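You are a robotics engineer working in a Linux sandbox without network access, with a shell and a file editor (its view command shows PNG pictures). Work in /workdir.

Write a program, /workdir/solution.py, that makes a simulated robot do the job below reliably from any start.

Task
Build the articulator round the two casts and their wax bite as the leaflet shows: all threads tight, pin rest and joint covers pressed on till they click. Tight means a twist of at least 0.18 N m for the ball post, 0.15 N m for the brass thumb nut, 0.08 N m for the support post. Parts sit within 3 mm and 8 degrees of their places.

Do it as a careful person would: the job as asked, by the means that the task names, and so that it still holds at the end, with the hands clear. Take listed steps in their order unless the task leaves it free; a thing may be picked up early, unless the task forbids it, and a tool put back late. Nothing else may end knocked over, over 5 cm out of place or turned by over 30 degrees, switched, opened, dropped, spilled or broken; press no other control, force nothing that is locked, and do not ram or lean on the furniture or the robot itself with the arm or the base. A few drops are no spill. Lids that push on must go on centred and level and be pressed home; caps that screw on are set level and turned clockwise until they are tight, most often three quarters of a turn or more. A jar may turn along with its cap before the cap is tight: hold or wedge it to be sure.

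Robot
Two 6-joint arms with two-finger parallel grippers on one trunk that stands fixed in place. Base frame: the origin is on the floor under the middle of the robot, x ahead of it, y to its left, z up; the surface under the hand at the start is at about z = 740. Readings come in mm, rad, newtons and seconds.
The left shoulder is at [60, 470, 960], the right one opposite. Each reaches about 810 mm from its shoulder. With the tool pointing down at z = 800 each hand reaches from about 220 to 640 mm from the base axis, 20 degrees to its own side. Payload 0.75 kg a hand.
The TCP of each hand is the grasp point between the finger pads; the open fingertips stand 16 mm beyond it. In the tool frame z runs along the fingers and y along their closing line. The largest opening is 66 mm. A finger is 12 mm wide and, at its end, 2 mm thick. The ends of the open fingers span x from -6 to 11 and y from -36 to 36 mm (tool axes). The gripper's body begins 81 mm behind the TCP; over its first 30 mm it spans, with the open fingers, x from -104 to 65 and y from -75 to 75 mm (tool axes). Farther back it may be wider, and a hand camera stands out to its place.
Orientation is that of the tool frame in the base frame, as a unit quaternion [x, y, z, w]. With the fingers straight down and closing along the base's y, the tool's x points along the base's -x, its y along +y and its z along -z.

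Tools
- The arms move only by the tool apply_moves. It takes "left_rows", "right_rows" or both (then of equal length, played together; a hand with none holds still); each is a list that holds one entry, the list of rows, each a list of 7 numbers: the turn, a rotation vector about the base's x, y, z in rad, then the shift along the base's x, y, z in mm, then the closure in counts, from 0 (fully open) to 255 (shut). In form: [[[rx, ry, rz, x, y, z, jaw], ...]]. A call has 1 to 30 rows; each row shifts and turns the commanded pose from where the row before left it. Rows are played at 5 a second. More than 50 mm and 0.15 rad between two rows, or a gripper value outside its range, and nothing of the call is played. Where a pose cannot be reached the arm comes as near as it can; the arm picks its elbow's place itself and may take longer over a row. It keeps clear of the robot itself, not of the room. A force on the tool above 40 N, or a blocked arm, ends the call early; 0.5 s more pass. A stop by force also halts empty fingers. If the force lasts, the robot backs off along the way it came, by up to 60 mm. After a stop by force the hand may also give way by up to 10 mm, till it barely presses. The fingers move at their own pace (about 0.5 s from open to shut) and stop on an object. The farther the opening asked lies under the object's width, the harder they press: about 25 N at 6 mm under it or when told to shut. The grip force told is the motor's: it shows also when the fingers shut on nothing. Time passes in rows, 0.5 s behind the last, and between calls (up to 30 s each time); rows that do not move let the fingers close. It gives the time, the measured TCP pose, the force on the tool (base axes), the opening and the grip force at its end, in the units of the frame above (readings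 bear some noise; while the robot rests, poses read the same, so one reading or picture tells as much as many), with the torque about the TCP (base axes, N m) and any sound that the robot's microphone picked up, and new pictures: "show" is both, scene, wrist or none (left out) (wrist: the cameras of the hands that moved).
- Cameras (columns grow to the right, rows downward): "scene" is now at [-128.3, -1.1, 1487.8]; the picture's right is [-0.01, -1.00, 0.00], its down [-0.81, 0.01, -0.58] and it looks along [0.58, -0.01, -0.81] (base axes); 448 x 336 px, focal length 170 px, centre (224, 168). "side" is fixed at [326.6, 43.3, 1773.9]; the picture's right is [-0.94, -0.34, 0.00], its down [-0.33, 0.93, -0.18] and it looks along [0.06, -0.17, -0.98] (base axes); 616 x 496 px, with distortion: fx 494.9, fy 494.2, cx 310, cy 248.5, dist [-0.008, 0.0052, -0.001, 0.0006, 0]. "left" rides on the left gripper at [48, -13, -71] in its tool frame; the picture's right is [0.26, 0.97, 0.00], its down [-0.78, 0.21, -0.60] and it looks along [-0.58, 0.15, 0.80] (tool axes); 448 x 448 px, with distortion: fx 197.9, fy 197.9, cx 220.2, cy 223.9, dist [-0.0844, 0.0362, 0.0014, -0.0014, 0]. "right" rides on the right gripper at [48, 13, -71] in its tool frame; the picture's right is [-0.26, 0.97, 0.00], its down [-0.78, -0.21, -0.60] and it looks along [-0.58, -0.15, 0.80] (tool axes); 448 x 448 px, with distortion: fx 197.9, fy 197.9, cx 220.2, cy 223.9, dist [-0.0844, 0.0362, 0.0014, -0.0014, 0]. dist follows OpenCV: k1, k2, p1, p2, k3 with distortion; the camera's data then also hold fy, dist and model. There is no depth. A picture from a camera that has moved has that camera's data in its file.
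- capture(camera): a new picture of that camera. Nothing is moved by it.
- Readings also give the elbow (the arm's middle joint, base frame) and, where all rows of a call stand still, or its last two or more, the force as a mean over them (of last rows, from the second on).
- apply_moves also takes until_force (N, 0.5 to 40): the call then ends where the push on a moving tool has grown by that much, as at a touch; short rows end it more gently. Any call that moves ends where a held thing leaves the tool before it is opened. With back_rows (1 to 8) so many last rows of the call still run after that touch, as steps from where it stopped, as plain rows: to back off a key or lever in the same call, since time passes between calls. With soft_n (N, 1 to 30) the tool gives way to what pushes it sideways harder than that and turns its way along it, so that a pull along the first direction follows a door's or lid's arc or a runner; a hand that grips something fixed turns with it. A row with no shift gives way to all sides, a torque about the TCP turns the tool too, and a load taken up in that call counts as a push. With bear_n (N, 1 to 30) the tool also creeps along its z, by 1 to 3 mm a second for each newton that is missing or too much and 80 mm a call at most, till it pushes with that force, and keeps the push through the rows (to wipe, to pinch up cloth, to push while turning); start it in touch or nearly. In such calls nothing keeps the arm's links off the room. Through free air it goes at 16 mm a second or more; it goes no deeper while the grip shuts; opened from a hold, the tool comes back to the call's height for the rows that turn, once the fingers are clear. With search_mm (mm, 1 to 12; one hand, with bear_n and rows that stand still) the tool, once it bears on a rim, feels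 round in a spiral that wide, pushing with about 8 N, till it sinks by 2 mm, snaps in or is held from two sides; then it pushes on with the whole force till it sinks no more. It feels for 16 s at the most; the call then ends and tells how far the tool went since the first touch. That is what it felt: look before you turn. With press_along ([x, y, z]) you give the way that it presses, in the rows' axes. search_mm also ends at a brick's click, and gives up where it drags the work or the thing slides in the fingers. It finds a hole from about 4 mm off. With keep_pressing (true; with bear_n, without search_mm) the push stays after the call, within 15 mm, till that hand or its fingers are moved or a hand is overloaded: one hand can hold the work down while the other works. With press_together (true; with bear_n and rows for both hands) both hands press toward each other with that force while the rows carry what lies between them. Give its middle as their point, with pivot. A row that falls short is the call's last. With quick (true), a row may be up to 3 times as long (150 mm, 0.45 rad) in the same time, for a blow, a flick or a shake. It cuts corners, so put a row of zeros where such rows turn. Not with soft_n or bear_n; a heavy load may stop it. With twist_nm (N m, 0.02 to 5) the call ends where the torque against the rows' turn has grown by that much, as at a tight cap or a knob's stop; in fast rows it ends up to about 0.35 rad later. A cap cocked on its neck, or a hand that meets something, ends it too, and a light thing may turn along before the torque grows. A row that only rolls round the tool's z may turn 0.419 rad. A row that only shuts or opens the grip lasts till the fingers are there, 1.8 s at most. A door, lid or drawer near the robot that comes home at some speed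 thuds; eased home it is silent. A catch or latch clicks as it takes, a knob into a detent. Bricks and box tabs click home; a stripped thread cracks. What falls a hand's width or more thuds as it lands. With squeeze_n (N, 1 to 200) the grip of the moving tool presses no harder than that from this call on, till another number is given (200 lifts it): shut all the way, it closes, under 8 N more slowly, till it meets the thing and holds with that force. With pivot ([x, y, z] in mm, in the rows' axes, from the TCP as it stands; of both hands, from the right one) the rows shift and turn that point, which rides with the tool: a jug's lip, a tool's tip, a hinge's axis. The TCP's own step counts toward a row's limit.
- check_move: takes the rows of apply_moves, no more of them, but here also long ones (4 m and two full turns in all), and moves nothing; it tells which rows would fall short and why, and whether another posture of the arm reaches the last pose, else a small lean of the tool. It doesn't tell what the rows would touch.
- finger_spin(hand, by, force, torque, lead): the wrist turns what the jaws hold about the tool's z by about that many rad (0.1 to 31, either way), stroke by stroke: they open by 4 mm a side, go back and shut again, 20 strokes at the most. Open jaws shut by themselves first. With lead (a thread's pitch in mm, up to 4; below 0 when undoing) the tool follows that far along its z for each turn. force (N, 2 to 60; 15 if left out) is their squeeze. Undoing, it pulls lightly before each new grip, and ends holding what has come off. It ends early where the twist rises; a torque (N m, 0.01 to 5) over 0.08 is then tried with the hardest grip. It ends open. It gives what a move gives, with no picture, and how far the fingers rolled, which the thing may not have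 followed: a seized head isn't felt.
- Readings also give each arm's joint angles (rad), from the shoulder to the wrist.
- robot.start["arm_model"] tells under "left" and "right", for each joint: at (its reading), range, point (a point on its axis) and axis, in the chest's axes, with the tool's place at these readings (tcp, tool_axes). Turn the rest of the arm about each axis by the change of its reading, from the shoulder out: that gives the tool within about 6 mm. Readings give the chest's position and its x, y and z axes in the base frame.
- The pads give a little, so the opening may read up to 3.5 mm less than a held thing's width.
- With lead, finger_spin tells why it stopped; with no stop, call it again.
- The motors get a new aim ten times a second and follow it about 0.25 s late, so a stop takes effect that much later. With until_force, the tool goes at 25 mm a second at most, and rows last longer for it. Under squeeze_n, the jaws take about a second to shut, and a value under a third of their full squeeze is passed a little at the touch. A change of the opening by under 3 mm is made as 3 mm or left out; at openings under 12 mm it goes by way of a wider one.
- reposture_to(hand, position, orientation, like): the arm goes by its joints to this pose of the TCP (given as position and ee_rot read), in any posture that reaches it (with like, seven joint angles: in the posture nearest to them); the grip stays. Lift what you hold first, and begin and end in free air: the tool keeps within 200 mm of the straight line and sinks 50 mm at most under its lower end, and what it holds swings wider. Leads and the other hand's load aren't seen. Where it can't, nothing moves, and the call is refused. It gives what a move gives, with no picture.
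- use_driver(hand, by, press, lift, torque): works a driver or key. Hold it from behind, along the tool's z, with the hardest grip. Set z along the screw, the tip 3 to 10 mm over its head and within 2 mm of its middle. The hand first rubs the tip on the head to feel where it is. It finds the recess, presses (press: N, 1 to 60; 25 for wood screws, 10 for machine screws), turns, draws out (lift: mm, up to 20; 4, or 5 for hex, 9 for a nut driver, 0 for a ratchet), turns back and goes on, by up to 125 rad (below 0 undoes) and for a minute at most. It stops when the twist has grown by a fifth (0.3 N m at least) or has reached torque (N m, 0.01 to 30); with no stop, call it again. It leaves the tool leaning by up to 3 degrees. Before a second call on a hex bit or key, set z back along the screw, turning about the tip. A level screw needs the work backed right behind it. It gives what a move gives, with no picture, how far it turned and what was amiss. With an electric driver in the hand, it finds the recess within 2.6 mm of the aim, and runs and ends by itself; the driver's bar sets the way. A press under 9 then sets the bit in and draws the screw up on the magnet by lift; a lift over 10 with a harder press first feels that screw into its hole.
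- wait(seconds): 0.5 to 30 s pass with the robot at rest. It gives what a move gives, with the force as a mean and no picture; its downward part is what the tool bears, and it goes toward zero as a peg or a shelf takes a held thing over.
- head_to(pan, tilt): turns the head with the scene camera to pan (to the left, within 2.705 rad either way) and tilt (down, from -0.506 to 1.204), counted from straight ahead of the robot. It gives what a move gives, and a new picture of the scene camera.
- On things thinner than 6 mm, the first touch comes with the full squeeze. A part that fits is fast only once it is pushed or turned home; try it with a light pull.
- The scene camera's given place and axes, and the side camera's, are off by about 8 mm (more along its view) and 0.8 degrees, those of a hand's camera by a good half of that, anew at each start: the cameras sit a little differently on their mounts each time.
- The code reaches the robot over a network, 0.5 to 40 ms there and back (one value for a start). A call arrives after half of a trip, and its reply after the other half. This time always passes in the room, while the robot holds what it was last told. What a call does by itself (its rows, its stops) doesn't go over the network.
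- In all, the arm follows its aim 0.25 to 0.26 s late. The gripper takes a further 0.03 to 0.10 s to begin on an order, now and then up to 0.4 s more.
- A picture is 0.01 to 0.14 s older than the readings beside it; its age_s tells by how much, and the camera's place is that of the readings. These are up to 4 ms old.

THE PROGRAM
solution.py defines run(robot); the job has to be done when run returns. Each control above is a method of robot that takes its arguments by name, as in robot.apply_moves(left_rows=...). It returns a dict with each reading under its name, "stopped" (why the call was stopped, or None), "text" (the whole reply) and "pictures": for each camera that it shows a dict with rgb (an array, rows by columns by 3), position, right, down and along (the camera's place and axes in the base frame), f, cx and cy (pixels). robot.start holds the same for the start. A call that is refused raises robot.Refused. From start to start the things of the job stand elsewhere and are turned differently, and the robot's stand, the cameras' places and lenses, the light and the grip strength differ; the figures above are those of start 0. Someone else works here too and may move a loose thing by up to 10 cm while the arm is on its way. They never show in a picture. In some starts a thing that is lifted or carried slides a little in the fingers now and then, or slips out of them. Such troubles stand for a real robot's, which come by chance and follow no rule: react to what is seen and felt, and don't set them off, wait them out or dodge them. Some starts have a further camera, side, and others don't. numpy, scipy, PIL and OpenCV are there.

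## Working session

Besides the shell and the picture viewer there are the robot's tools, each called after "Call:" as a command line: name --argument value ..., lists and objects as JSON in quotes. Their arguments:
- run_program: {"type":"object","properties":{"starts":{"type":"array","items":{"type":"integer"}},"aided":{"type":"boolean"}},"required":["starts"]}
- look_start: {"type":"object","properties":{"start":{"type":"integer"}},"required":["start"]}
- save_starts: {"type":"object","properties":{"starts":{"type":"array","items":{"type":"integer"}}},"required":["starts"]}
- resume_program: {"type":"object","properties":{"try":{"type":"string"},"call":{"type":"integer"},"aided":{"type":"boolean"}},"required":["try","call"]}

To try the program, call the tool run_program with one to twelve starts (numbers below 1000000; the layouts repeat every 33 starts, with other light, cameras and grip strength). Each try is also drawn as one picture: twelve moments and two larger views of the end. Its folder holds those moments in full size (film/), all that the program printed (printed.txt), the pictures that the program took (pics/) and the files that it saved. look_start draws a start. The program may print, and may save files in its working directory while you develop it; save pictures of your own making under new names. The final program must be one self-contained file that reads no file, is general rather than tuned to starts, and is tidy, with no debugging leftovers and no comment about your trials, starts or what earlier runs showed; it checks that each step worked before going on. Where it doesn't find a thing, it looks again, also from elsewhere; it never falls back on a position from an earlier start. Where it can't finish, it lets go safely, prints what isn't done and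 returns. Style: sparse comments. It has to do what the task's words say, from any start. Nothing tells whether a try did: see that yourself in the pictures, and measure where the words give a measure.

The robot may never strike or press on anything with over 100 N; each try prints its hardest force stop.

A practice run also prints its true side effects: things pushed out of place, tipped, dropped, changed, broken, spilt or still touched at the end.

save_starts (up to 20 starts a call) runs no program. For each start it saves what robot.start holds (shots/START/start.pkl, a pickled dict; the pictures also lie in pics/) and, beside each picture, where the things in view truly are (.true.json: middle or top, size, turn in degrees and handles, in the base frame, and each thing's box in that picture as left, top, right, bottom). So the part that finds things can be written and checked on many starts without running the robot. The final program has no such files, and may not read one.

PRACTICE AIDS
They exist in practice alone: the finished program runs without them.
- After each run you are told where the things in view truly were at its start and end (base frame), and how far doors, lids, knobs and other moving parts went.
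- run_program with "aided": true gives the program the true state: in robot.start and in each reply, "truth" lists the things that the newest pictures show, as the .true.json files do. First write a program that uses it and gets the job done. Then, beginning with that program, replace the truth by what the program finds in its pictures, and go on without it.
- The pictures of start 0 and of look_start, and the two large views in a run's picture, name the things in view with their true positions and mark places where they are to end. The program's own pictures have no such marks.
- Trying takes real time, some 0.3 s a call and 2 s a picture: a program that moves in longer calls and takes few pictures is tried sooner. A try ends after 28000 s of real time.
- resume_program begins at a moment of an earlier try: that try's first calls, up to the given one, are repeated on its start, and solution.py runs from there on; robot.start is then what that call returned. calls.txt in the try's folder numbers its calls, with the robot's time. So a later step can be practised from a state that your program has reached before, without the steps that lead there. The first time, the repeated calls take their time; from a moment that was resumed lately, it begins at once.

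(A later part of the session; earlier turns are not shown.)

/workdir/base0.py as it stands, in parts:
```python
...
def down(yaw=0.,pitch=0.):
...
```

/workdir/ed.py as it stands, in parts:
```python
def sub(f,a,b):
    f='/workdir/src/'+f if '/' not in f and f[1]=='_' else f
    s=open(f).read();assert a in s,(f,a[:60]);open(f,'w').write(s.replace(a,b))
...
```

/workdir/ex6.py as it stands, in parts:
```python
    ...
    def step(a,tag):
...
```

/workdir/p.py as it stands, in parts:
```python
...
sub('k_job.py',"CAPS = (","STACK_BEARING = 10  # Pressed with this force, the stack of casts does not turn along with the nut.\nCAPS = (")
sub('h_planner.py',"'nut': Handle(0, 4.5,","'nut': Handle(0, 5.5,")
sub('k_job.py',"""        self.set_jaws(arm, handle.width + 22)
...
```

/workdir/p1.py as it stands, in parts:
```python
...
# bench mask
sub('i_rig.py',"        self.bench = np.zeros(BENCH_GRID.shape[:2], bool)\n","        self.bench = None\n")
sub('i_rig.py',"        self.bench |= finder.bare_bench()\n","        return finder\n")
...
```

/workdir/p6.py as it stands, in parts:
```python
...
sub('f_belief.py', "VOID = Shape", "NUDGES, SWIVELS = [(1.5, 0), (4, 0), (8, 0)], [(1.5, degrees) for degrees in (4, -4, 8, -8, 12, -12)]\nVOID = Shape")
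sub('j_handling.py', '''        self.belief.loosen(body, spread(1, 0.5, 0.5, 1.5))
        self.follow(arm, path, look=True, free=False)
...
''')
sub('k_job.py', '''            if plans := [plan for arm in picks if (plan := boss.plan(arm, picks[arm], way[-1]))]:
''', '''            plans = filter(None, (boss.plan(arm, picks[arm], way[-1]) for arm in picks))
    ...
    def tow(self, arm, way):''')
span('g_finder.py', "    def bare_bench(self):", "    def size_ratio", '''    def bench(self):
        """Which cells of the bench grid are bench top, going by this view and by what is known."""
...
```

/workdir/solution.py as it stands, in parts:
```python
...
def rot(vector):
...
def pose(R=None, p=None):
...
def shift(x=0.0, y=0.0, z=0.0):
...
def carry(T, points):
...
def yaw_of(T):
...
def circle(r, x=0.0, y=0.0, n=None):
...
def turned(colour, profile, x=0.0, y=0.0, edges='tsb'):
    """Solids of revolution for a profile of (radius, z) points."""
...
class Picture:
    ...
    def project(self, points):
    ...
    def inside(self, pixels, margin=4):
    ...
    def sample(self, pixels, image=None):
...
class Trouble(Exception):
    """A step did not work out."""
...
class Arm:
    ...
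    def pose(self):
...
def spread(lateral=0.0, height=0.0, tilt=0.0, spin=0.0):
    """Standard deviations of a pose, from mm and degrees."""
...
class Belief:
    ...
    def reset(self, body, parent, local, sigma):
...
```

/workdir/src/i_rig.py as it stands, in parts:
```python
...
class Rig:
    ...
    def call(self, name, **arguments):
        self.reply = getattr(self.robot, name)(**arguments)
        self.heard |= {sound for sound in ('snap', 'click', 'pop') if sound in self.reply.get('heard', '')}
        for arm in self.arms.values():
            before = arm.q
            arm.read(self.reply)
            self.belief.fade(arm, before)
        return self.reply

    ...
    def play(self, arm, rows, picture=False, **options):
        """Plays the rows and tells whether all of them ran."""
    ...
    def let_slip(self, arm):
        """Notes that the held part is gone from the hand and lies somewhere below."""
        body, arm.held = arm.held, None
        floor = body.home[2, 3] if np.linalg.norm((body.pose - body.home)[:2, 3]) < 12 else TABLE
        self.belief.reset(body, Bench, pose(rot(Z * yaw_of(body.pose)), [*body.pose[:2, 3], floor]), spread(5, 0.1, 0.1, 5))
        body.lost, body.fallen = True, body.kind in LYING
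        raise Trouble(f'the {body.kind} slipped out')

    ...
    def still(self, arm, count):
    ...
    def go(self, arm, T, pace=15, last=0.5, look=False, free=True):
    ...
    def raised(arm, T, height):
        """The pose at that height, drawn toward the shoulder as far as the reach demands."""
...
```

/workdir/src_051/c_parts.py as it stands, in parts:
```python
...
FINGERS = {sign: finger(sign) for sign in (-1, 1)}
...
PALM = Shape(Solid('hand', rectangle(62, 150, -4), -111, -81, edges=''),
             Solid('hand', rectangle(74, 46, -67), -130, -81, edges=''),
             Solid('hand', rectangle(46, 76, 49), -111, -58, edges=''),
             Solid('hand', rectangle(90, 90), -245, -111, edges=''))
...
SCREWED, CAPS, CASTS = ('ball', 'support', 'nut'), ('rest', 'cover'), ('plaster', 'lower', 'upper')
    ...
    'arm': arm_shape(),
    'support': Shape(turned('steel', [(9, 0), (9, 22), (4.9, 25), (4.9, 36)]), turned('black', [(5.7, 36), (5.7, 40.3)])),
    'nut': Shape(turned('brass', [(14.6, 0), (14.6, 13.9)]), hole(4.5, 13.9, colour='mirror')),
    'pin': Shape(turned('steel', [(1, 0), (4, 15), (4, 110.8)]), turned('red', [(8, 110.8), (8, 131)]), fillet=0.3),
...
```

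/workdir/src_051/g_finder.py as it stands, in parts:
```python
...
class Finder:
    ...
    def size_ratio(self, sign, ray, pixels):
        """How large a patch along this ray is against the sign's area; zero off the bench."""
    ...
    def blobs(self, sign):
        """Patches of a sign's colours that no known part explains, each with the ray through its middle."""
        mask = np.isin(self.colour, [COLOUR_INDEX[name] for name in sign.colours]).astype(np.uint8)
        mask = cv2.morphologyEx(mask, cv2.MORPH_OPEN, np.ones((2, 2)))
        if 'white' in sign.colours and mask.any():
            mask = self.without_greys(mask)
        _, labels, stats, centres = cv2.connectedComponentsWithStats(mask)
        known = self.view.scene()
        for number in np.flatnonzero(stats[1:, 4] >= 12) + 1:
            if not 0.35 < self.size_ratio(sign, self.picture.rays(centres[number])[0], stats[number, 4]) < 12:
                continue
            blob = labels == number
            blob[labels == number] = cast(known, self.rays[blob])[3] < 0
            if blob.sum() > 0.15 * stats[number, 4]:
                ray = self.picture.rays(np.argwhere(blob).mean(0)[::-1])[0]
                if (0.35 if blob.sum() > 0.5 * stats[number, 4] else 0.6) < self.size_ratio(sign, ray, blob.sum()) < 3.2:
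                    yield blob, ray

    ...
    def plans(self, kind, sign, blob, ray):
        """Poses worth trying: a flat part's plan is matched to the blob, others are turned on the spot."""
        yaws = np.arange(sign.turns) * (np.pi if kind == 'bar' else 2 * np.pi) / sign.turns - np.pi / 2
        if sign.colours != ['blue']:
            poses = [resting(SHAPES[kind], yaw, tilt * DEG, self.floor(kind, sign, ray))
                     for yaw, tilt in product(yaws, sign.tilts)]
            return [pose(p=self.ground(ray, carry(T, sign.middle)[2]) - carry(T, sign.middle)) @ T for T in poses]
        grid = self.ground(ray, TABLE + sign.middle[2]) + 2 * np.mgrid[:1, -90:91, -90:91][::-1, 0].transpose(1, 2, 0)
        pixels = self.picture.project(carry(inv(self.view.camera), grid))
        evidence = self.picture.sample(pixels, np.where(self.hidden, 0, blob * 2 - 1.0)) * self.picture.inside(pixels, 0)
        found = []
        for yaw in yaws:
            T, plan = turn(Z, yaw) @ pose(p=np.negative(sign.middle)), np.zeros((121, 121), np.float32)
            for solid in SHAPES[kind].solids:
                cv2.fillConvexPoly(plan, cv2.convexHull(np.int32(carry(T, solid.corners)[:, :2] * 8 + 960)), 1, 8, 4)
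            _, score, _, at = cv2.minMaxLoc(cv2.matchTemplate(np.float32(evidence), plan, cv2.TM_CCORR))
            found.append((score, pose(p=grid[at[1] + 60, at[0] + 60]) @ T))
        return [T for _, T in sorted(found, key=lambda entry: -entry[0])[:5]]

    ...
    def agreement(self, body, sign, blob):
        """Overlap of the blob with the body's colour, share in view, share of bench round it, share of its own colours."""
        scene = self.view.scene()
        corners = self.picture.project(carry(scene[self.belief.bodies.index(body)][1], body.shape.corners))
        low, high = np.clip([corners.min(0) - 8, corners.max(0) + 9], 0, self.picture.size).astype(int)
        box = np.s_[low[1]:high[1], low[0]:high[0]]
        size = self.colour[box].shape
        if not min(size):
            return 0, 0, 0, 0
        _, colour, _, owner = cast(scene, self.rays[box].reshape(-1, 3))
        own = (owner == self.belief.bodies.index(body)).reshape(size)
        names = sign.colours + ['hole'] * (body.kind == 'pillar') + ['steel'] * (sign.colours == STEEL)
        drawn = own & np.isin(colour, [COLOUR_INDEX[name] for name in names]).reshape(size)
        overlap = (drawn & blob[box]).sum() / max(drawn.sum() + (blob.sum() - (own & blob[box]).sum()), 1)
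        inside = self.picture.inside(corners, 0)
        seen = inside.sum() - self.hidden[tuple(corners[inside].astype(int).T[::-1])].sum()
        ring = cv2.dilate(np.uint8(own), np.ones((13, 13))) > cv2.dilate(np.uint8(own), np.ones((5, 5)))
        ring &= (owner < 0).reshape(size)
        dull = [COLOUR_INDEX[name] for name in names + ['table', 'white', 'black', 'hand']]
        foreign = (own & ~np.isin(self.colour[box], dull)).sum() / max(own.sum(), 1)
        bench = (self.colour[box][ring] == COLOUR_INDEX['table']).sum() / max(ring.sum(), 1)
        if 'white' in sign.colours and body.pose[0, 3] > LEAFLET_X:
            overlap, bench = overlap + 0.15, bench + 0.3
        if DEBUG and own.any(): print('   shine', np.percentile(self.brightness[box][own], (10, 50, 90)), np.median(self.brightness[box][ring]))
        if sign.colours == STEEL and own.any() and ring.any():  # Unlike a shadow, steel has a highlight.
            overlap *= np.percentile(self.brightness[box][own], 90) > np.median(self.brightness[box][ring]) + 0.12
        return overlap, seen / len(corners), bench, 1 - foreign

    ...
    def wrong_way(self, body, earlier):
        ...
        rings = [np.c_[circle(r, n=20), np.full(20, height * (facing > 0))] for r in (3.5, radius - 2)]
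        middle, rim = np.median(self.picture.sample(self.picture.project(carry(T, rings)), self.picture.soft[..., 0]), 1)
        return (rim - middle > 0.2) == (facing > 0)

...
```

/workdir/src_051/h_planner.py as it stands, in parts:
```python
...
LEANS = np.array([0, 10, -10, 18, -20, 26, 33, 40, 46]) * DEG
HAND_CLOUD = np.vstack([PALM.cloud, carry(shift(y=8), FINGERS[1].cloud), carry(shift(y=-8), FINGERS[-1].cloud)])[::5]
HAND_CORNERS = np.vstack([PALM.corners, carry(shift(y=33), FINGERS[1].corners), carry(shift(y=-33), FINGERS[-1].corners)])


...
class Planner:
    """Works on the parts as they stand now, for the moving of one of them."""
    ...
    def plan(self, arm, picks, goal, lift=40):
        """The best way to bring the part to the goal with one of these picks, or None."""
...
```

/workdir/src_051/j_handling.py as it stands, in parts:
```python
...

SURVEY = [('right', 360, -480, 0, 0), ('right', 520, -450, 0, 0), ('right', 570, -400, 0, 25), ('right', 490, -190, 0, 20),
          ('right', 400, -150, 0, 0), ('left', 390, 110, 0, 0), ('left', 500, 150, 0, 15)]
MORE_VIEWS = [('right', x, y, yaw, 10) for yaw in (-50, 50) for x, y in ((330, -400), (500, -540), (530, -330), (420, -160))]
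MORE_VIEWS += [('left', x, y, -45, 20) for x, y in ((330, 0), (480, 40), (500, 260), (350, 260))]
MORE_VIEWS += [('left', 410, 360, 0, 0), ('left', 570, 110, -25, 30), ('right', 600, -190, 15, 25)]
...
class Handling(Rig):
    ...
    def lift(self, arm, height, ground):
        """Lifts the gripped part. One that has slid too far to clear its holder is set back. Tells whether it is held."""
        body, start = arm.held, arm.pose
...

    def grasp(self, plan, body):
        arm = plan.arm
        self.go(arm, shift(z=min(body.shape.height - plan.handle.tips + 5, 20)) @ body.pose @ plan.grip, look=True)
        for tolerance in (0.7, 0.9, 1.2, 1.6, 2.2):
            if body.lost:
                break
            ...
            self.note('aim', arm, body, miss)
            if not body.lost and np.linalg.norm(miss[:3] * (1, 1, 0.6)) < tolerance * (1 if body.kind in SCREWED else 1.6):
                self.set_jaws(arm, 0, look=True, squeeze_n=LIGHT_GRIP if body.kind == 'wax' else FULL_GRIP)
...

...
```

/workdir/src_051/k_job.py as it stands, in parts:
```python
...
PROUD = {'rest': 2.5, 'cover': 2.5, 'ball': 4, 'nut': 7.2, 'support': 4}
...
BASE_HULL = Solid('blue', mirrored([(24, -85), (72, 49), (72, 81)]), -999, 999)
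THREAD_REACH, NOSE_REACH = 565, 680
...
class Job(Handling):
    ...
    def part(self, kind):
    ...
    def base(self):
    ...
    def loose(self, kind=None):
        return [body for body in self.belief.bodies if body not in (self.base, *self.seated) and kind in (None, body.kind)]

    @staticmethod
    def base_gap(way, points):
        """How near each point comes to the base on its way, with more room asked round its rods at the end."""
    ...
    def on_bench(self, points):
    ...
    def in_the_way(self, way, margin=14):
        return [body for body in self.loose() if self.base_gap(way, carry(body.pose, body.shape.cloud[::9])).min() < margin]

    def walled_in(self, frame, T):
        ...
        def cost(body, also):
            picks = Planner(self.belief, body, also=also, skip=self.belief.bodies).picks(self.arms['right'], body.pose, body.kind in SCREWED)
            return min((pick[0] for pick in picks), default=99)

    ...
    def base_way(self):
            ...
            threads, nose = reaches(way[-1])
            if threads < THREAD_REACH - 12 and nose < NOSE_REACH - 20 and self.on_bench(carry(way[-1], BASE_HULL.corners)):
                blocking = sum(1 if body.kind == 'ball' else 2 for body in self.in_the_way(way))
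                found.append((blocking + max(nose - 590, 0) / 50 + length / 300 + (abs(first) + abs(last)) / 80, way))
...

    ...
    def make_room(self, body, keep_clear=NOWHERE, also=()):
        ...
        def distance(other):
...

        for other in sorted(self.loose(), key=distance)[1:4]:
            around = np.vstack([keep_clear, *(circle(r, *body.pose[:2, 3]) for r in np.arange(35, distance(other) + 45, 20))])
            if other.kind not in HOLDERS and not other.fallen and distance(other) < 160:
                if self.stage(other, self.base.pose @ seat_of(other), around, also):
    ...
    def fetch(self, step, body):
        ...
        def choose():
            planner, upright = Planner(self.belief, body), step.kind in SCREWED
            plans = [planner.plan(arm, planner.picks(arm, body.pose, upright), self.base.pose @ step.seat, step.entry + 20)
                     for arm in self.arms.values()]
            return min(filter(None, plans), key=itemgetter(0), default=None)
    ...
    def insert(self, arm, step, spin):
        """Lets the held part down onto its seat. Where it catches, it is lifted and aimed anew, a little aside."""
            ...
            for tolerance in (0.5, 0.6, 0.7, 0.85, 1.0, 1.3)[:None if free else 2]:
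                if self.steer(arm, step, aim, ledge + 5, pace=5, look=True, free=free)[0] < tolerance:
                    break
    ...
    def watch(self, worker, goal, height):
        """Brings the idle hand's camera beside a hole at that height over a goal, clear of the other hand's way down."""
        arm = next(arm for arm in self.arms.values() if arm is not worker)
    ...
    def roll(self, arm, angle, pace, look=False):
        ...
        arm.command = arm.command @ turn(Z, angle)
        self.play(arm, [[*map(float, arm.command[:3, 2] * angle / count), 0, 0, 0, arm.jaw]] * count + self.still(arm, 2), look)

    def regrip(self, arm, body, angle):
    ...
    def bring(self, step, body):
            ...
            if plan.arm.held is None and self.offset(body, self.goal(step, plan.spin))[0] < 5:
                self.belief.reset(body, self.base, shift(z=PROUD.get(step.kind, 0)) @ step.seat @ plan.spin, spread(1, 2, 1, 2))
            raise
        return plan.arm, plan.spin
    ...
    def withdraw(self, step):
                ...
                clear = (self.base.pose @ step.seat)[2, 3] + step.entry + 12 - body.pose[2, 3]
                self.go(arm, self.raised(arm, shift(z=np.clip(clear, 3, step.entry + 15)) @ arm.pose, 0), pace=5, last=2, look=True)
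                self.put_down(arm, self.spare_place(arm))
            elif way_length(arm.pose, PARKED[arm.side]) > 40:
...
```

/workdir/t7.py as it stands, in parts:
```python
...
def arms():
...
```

```bash
cd /workdir; cat > /tmp/e1.py <<'E'
import sys;sys.path.insert(0,'/workdir')
from ed import sub
sub('c_parts.py',"(4.9, 36)]), turned('black',","(4.9, 36)]),\n                     turned('black',")
sub('g_finder.py',"""                if (0.35 if blob.sum() > 0.5 * stats[number, 4] else 0.6) < self.size_ratio(sign, ray, blob.sum()) < 3.2:
""","""                least = 0.35 if blob.sum() > 0.5 * stats[number, 4] else 0.6
                if least < self.size_ratio(sign, ray, blob.sum()) < 3.2:
""")
sub('g_finder.py',"""np.where(self.hidden, 0, blob * 2 - 1.0)) * self.picture.inside(pixels, 0)
""","""np.where(self.hidden, 0, blob * 2 - 1.0))
        evidence *= self.picture.inside(pixels, 0)
""")
sub('g_finder.py',"Overlap of the blob with the body's colour, share in view, share of bench round it, share of its own colours.","Overlap with the blob, share in view, share of bench round it, share of its own colours.")
sub('g_finder.py',"""        middle, rim = np.median(self.picture.sample(self.picture.project(carry(T, rings)), self.picture.soft[..., 0]), 1)
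""","""        pixels = self.picture.project(carry(T, rings))
        middle, rim = np.median(self.picture.sample(pixels, self.picture.soft[..., 0]), 1)
""")
sub('h_planner.py',"""HAND_CLOUD = np.vstack([PALM.cloud, carry(shift(y=8), FINGERS[1].cloud), carry(shift(y=-8), FINGERS[-1].cloud)])[::5]
HAND_CORNERS = np.vstack([PALM.corners, carry(shift(y=33), FINGERS[1].corners), carry(shift(y=-33), FINGERS[-1].corners)])
""","""HAND_CLOUD = np.vstack([PALM.cloud, *(carry(shift(y=8 * sign), FINGERS[sign].cloud) for sign in (1, -1))])[::5]
HAND_CORNERS = np.vstack([PALM.corners, *(carry(shift(y=33 * sign), FINGERS[sign].corners) for sign in (1, -1))])
""")
sub('i_rig.py',"""        self.belief.reset(body, Bench, pose(rot(Z * yaw_of(body.pose)), [*body.pose[:2, 3], floor]), spread(5, 0.1, 0.1, 5))
""","""        below = pose(rot(Z * yaw_of(body.pose)), [*body.pose[:2, 3], floor])
        self.belief.reset(body, Bench, below, spread(5, 0.1, 0.1, 5))
""")
sub('i_rig.py',"""        self.reply = getattr(self.robot, name)(**arguments)
""","""        try:
            self.reply = getattr(self.robot, name)(**arguments)
        except self.robot.Refused as refusal:
            self.active = None
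            raise Trouble(f'a move was refused ({refusal})') from refusal
""")
sub('j_handling.py',"""SURVEY = [('right', 360, -480, 0, 0), ('right', 520, -450, 0, 0), ('right', 570, -400, 0, 25), ('right', 490, -190, 0, 20),
          ('right', 400, -150, 0, 0), ('left', 390, 110, 0, 0), ('left', 500, 150, 0, 15)]
MORE_VIEWS = [('right', x, y, yaw, 10) for yaw in (-50, 50) for x, y in ((330, -400), (500, -540), (530, -330), (420, -160))]
""","""# Views that cover the bench: hand, x, y, turn and lean in degrees.
SURVEY = [('right', 360, -480, 0, 0), ('right', 520, -450, 0, 0), ('right', 570, -400, 0, 25),
          ('right', 490, -190, 0, 20), ('right', 400, -150, 0, 0), ('left', 390, 110, 0, 0), ('left', 500, 150, 0, 15)]
MORE_VIEWS = [('right', x, y, yaw, 10) for yaw in (-50, 50)
              for x, y in ((330, -400), (500, -540), (530, -330), (420, -160))]
""")
sub('j_handling.py',"Lifts the gripped part. One that has slid too far to clear its holder is set back. Tells whether it is held.","Lifts the part, or sets it back if it has slid too far to clear its holder. Tells whether it is held.")
sub('j_handling.py',"""        for tolerance in (0.7, 0.9, 1.2, 1.6, 2.2):
""","""        for tolerance in np.array([0.7, 0.9, 1.2, 1.6, 2.2]) * (1 if body.kind in SCREWED else 1.6):
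""")
sub('j_handling.py',"< tolerance * (1 if body.kind in SCREWED else 1.6):","< tolerance:")
sub('k_job.py',"""        return [body for body in self.belief.bodies if body not in (self.base, *self.seated) and kind in (None, body.kind)]
""","""        fixed = (self.base, *self.seated)
        return [body for body in self.belief.bodies if body not in fixed and kind in (None, body.kind)]
""")
sub('k_job.py',"""        return [body for body in self.loose() if self.base_gap(""","""        return [body for body in self.loose()
                if self.base_gap(""")
sub('k_job.py',"""            picks = Planner(self.belief, body, also=also, skip=self.belief.bodies).picks(self.arms['right'], body.pose, body.kind in SCREWED)
""","""            planner = Planner(self.belief, body, also=also, skip=self.belief.bodies)
            picks = planner.picks(self.arms['right'], body.pose, body.kind in SCREWED)
""")
sub('k_job.py',"""            if threads < THREAD_REACH - 12 and nose < NOSE_REACH - 20 and self.on_bench(carry(way[-1], BASE_HULL.corners)):
""","""            in_reach = threads < THREAD_REACH - 12 and nose < NOSE_REACH - 20
            if in_reach and self.on_bench(carry(way[-1], BASE_HULL.corners)):
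""")
sub('k_job.py',"""            around = np.vstack([keep_clear, *(circle(r, *body.pose[:2, 3]) for r in np.arange(35, distance(other) + 45, 20))])
""","""            radii = np.arange(35, distance(other) + 45, 20)
            around = np.vstack([keep_clear, *(circle(r, *body.pose[:2, 3]) for r in radii)])
""")
sub('k_job.py',"""            planner, upright = Planner(self.belief, body), step.kind in SCREWED
            plans = [planner.plan(arm, planner.picks(arm, body.pose, upright), self.base.pose @ step.seat, step.entry + 20)
""","""            planner, upright, seat = Planner(self.belief, body), step.kind in SCREWED, self.base.pose @ step.seat
            plans = [planner.plan(arm, planner.picks(arm, body.pose, upright), seat, step.entry + 20)
""")
sub('k_job.py',"Brings the idle hand's camera beside a hole at that height over a goal, clear of the other hand's way down.","Brings the idle hand's camera beside a hole at that height over a goal, out of the worker's way.")
sub('k_job.py',"""        self.play(arm, [[*map(float, arm.command[:3, 2] * angle / count), 0, 0, 0, arm.jaw]] * count + self.still(arm, 2), look)
""","""        row = [*map(float, arm.command[:3, 2] * angle / count), 0, 0, 0, arm.jaw]
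        self.play(arm, [row] * count + self.still(arm, 2), look)
""")
sub('k_job.py',"""                self.belief.reset(body, self.base, shift(z=PROUD.get(step.kind, 0)) @ step.seat @ plan.spin, spread(1, 2, 1, 2))
""","""                dropped_in = shift(z=PROUD.get(step.kind, 0)) @ step.seat @ plan.spin
                self.belief.reset(body, self.base, dropped_in, spread(1, 2, 1, 2))
""")
sub('k_job.py',"""                self.go(arm, self.raised(arm, shift(z=np.clip(clear, 3, step.entry + 15)) @ arm.pose, 0), pace=5, last=2, look=True)
""","""                above = shift(z=np.clip(clear, 3, step.entry + 15)) @ arm.pose
                self.go(arm, self.raised(arm, above, 0), pace=5, last=2, look=True)
""")
E
python /tmp/e1.py; python clean.py; python -c "import runpy;runpy.run_path('solution.py')['run']"; grep -n "#" solution.py | grep -v "# -----" | cut -c1-170; grep -n "open(\|pickle\|print(" solution.py; cp solution.py final_a.py; rm -rf src_052; cp -r src src_052
```

```text
once: []
unused in grips {'upright'}
2473 lines; 0 over 120; 
210:# Log colour relative to the bench top, and its spread.
363:GRAZING = 0.3  # Seen more flatly than this, the glossy blue paint mirrors the bench.
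744:        self.least_fit = 0.3 if kind in ('pillar', 'support', 'pin') else 0.45  # Steel mirrors the bench.
1043:# What gives a part away: its colours, their middle and their area. Then how many turns and which tilts to try,
1044:# and the least marks for a find: outline found, colour overlap, share in view, bench round it, no foreign colour.
1211:        if sign.colours == STEEL and own.any() and ring.any():  # Unlike a shadow, steel has a highlight.
1662:# Views that cover the bench: hand, x, y, turn and lean in degrees.
1873:# In the leaflet's order: the part, what guides it, its place on the base and its way down once it has entered.
1888:STACK_BEARING, STACK_CREEP = 15, 3 * DEG  # Pressed with this force, the stack of casts turns little with the nut.
2119:                self.set_jaws(arm, 0, squeeze_n=LIGHT_GRIP)  # Held lightly, it lines itself up with its rod.
2452:                self.base.lost = True  # So it is looked at afresh from above.
2473:    print('Not done: ' + '; '.join(job.doubts) if job.doubts else 'The articulator is built.')
```

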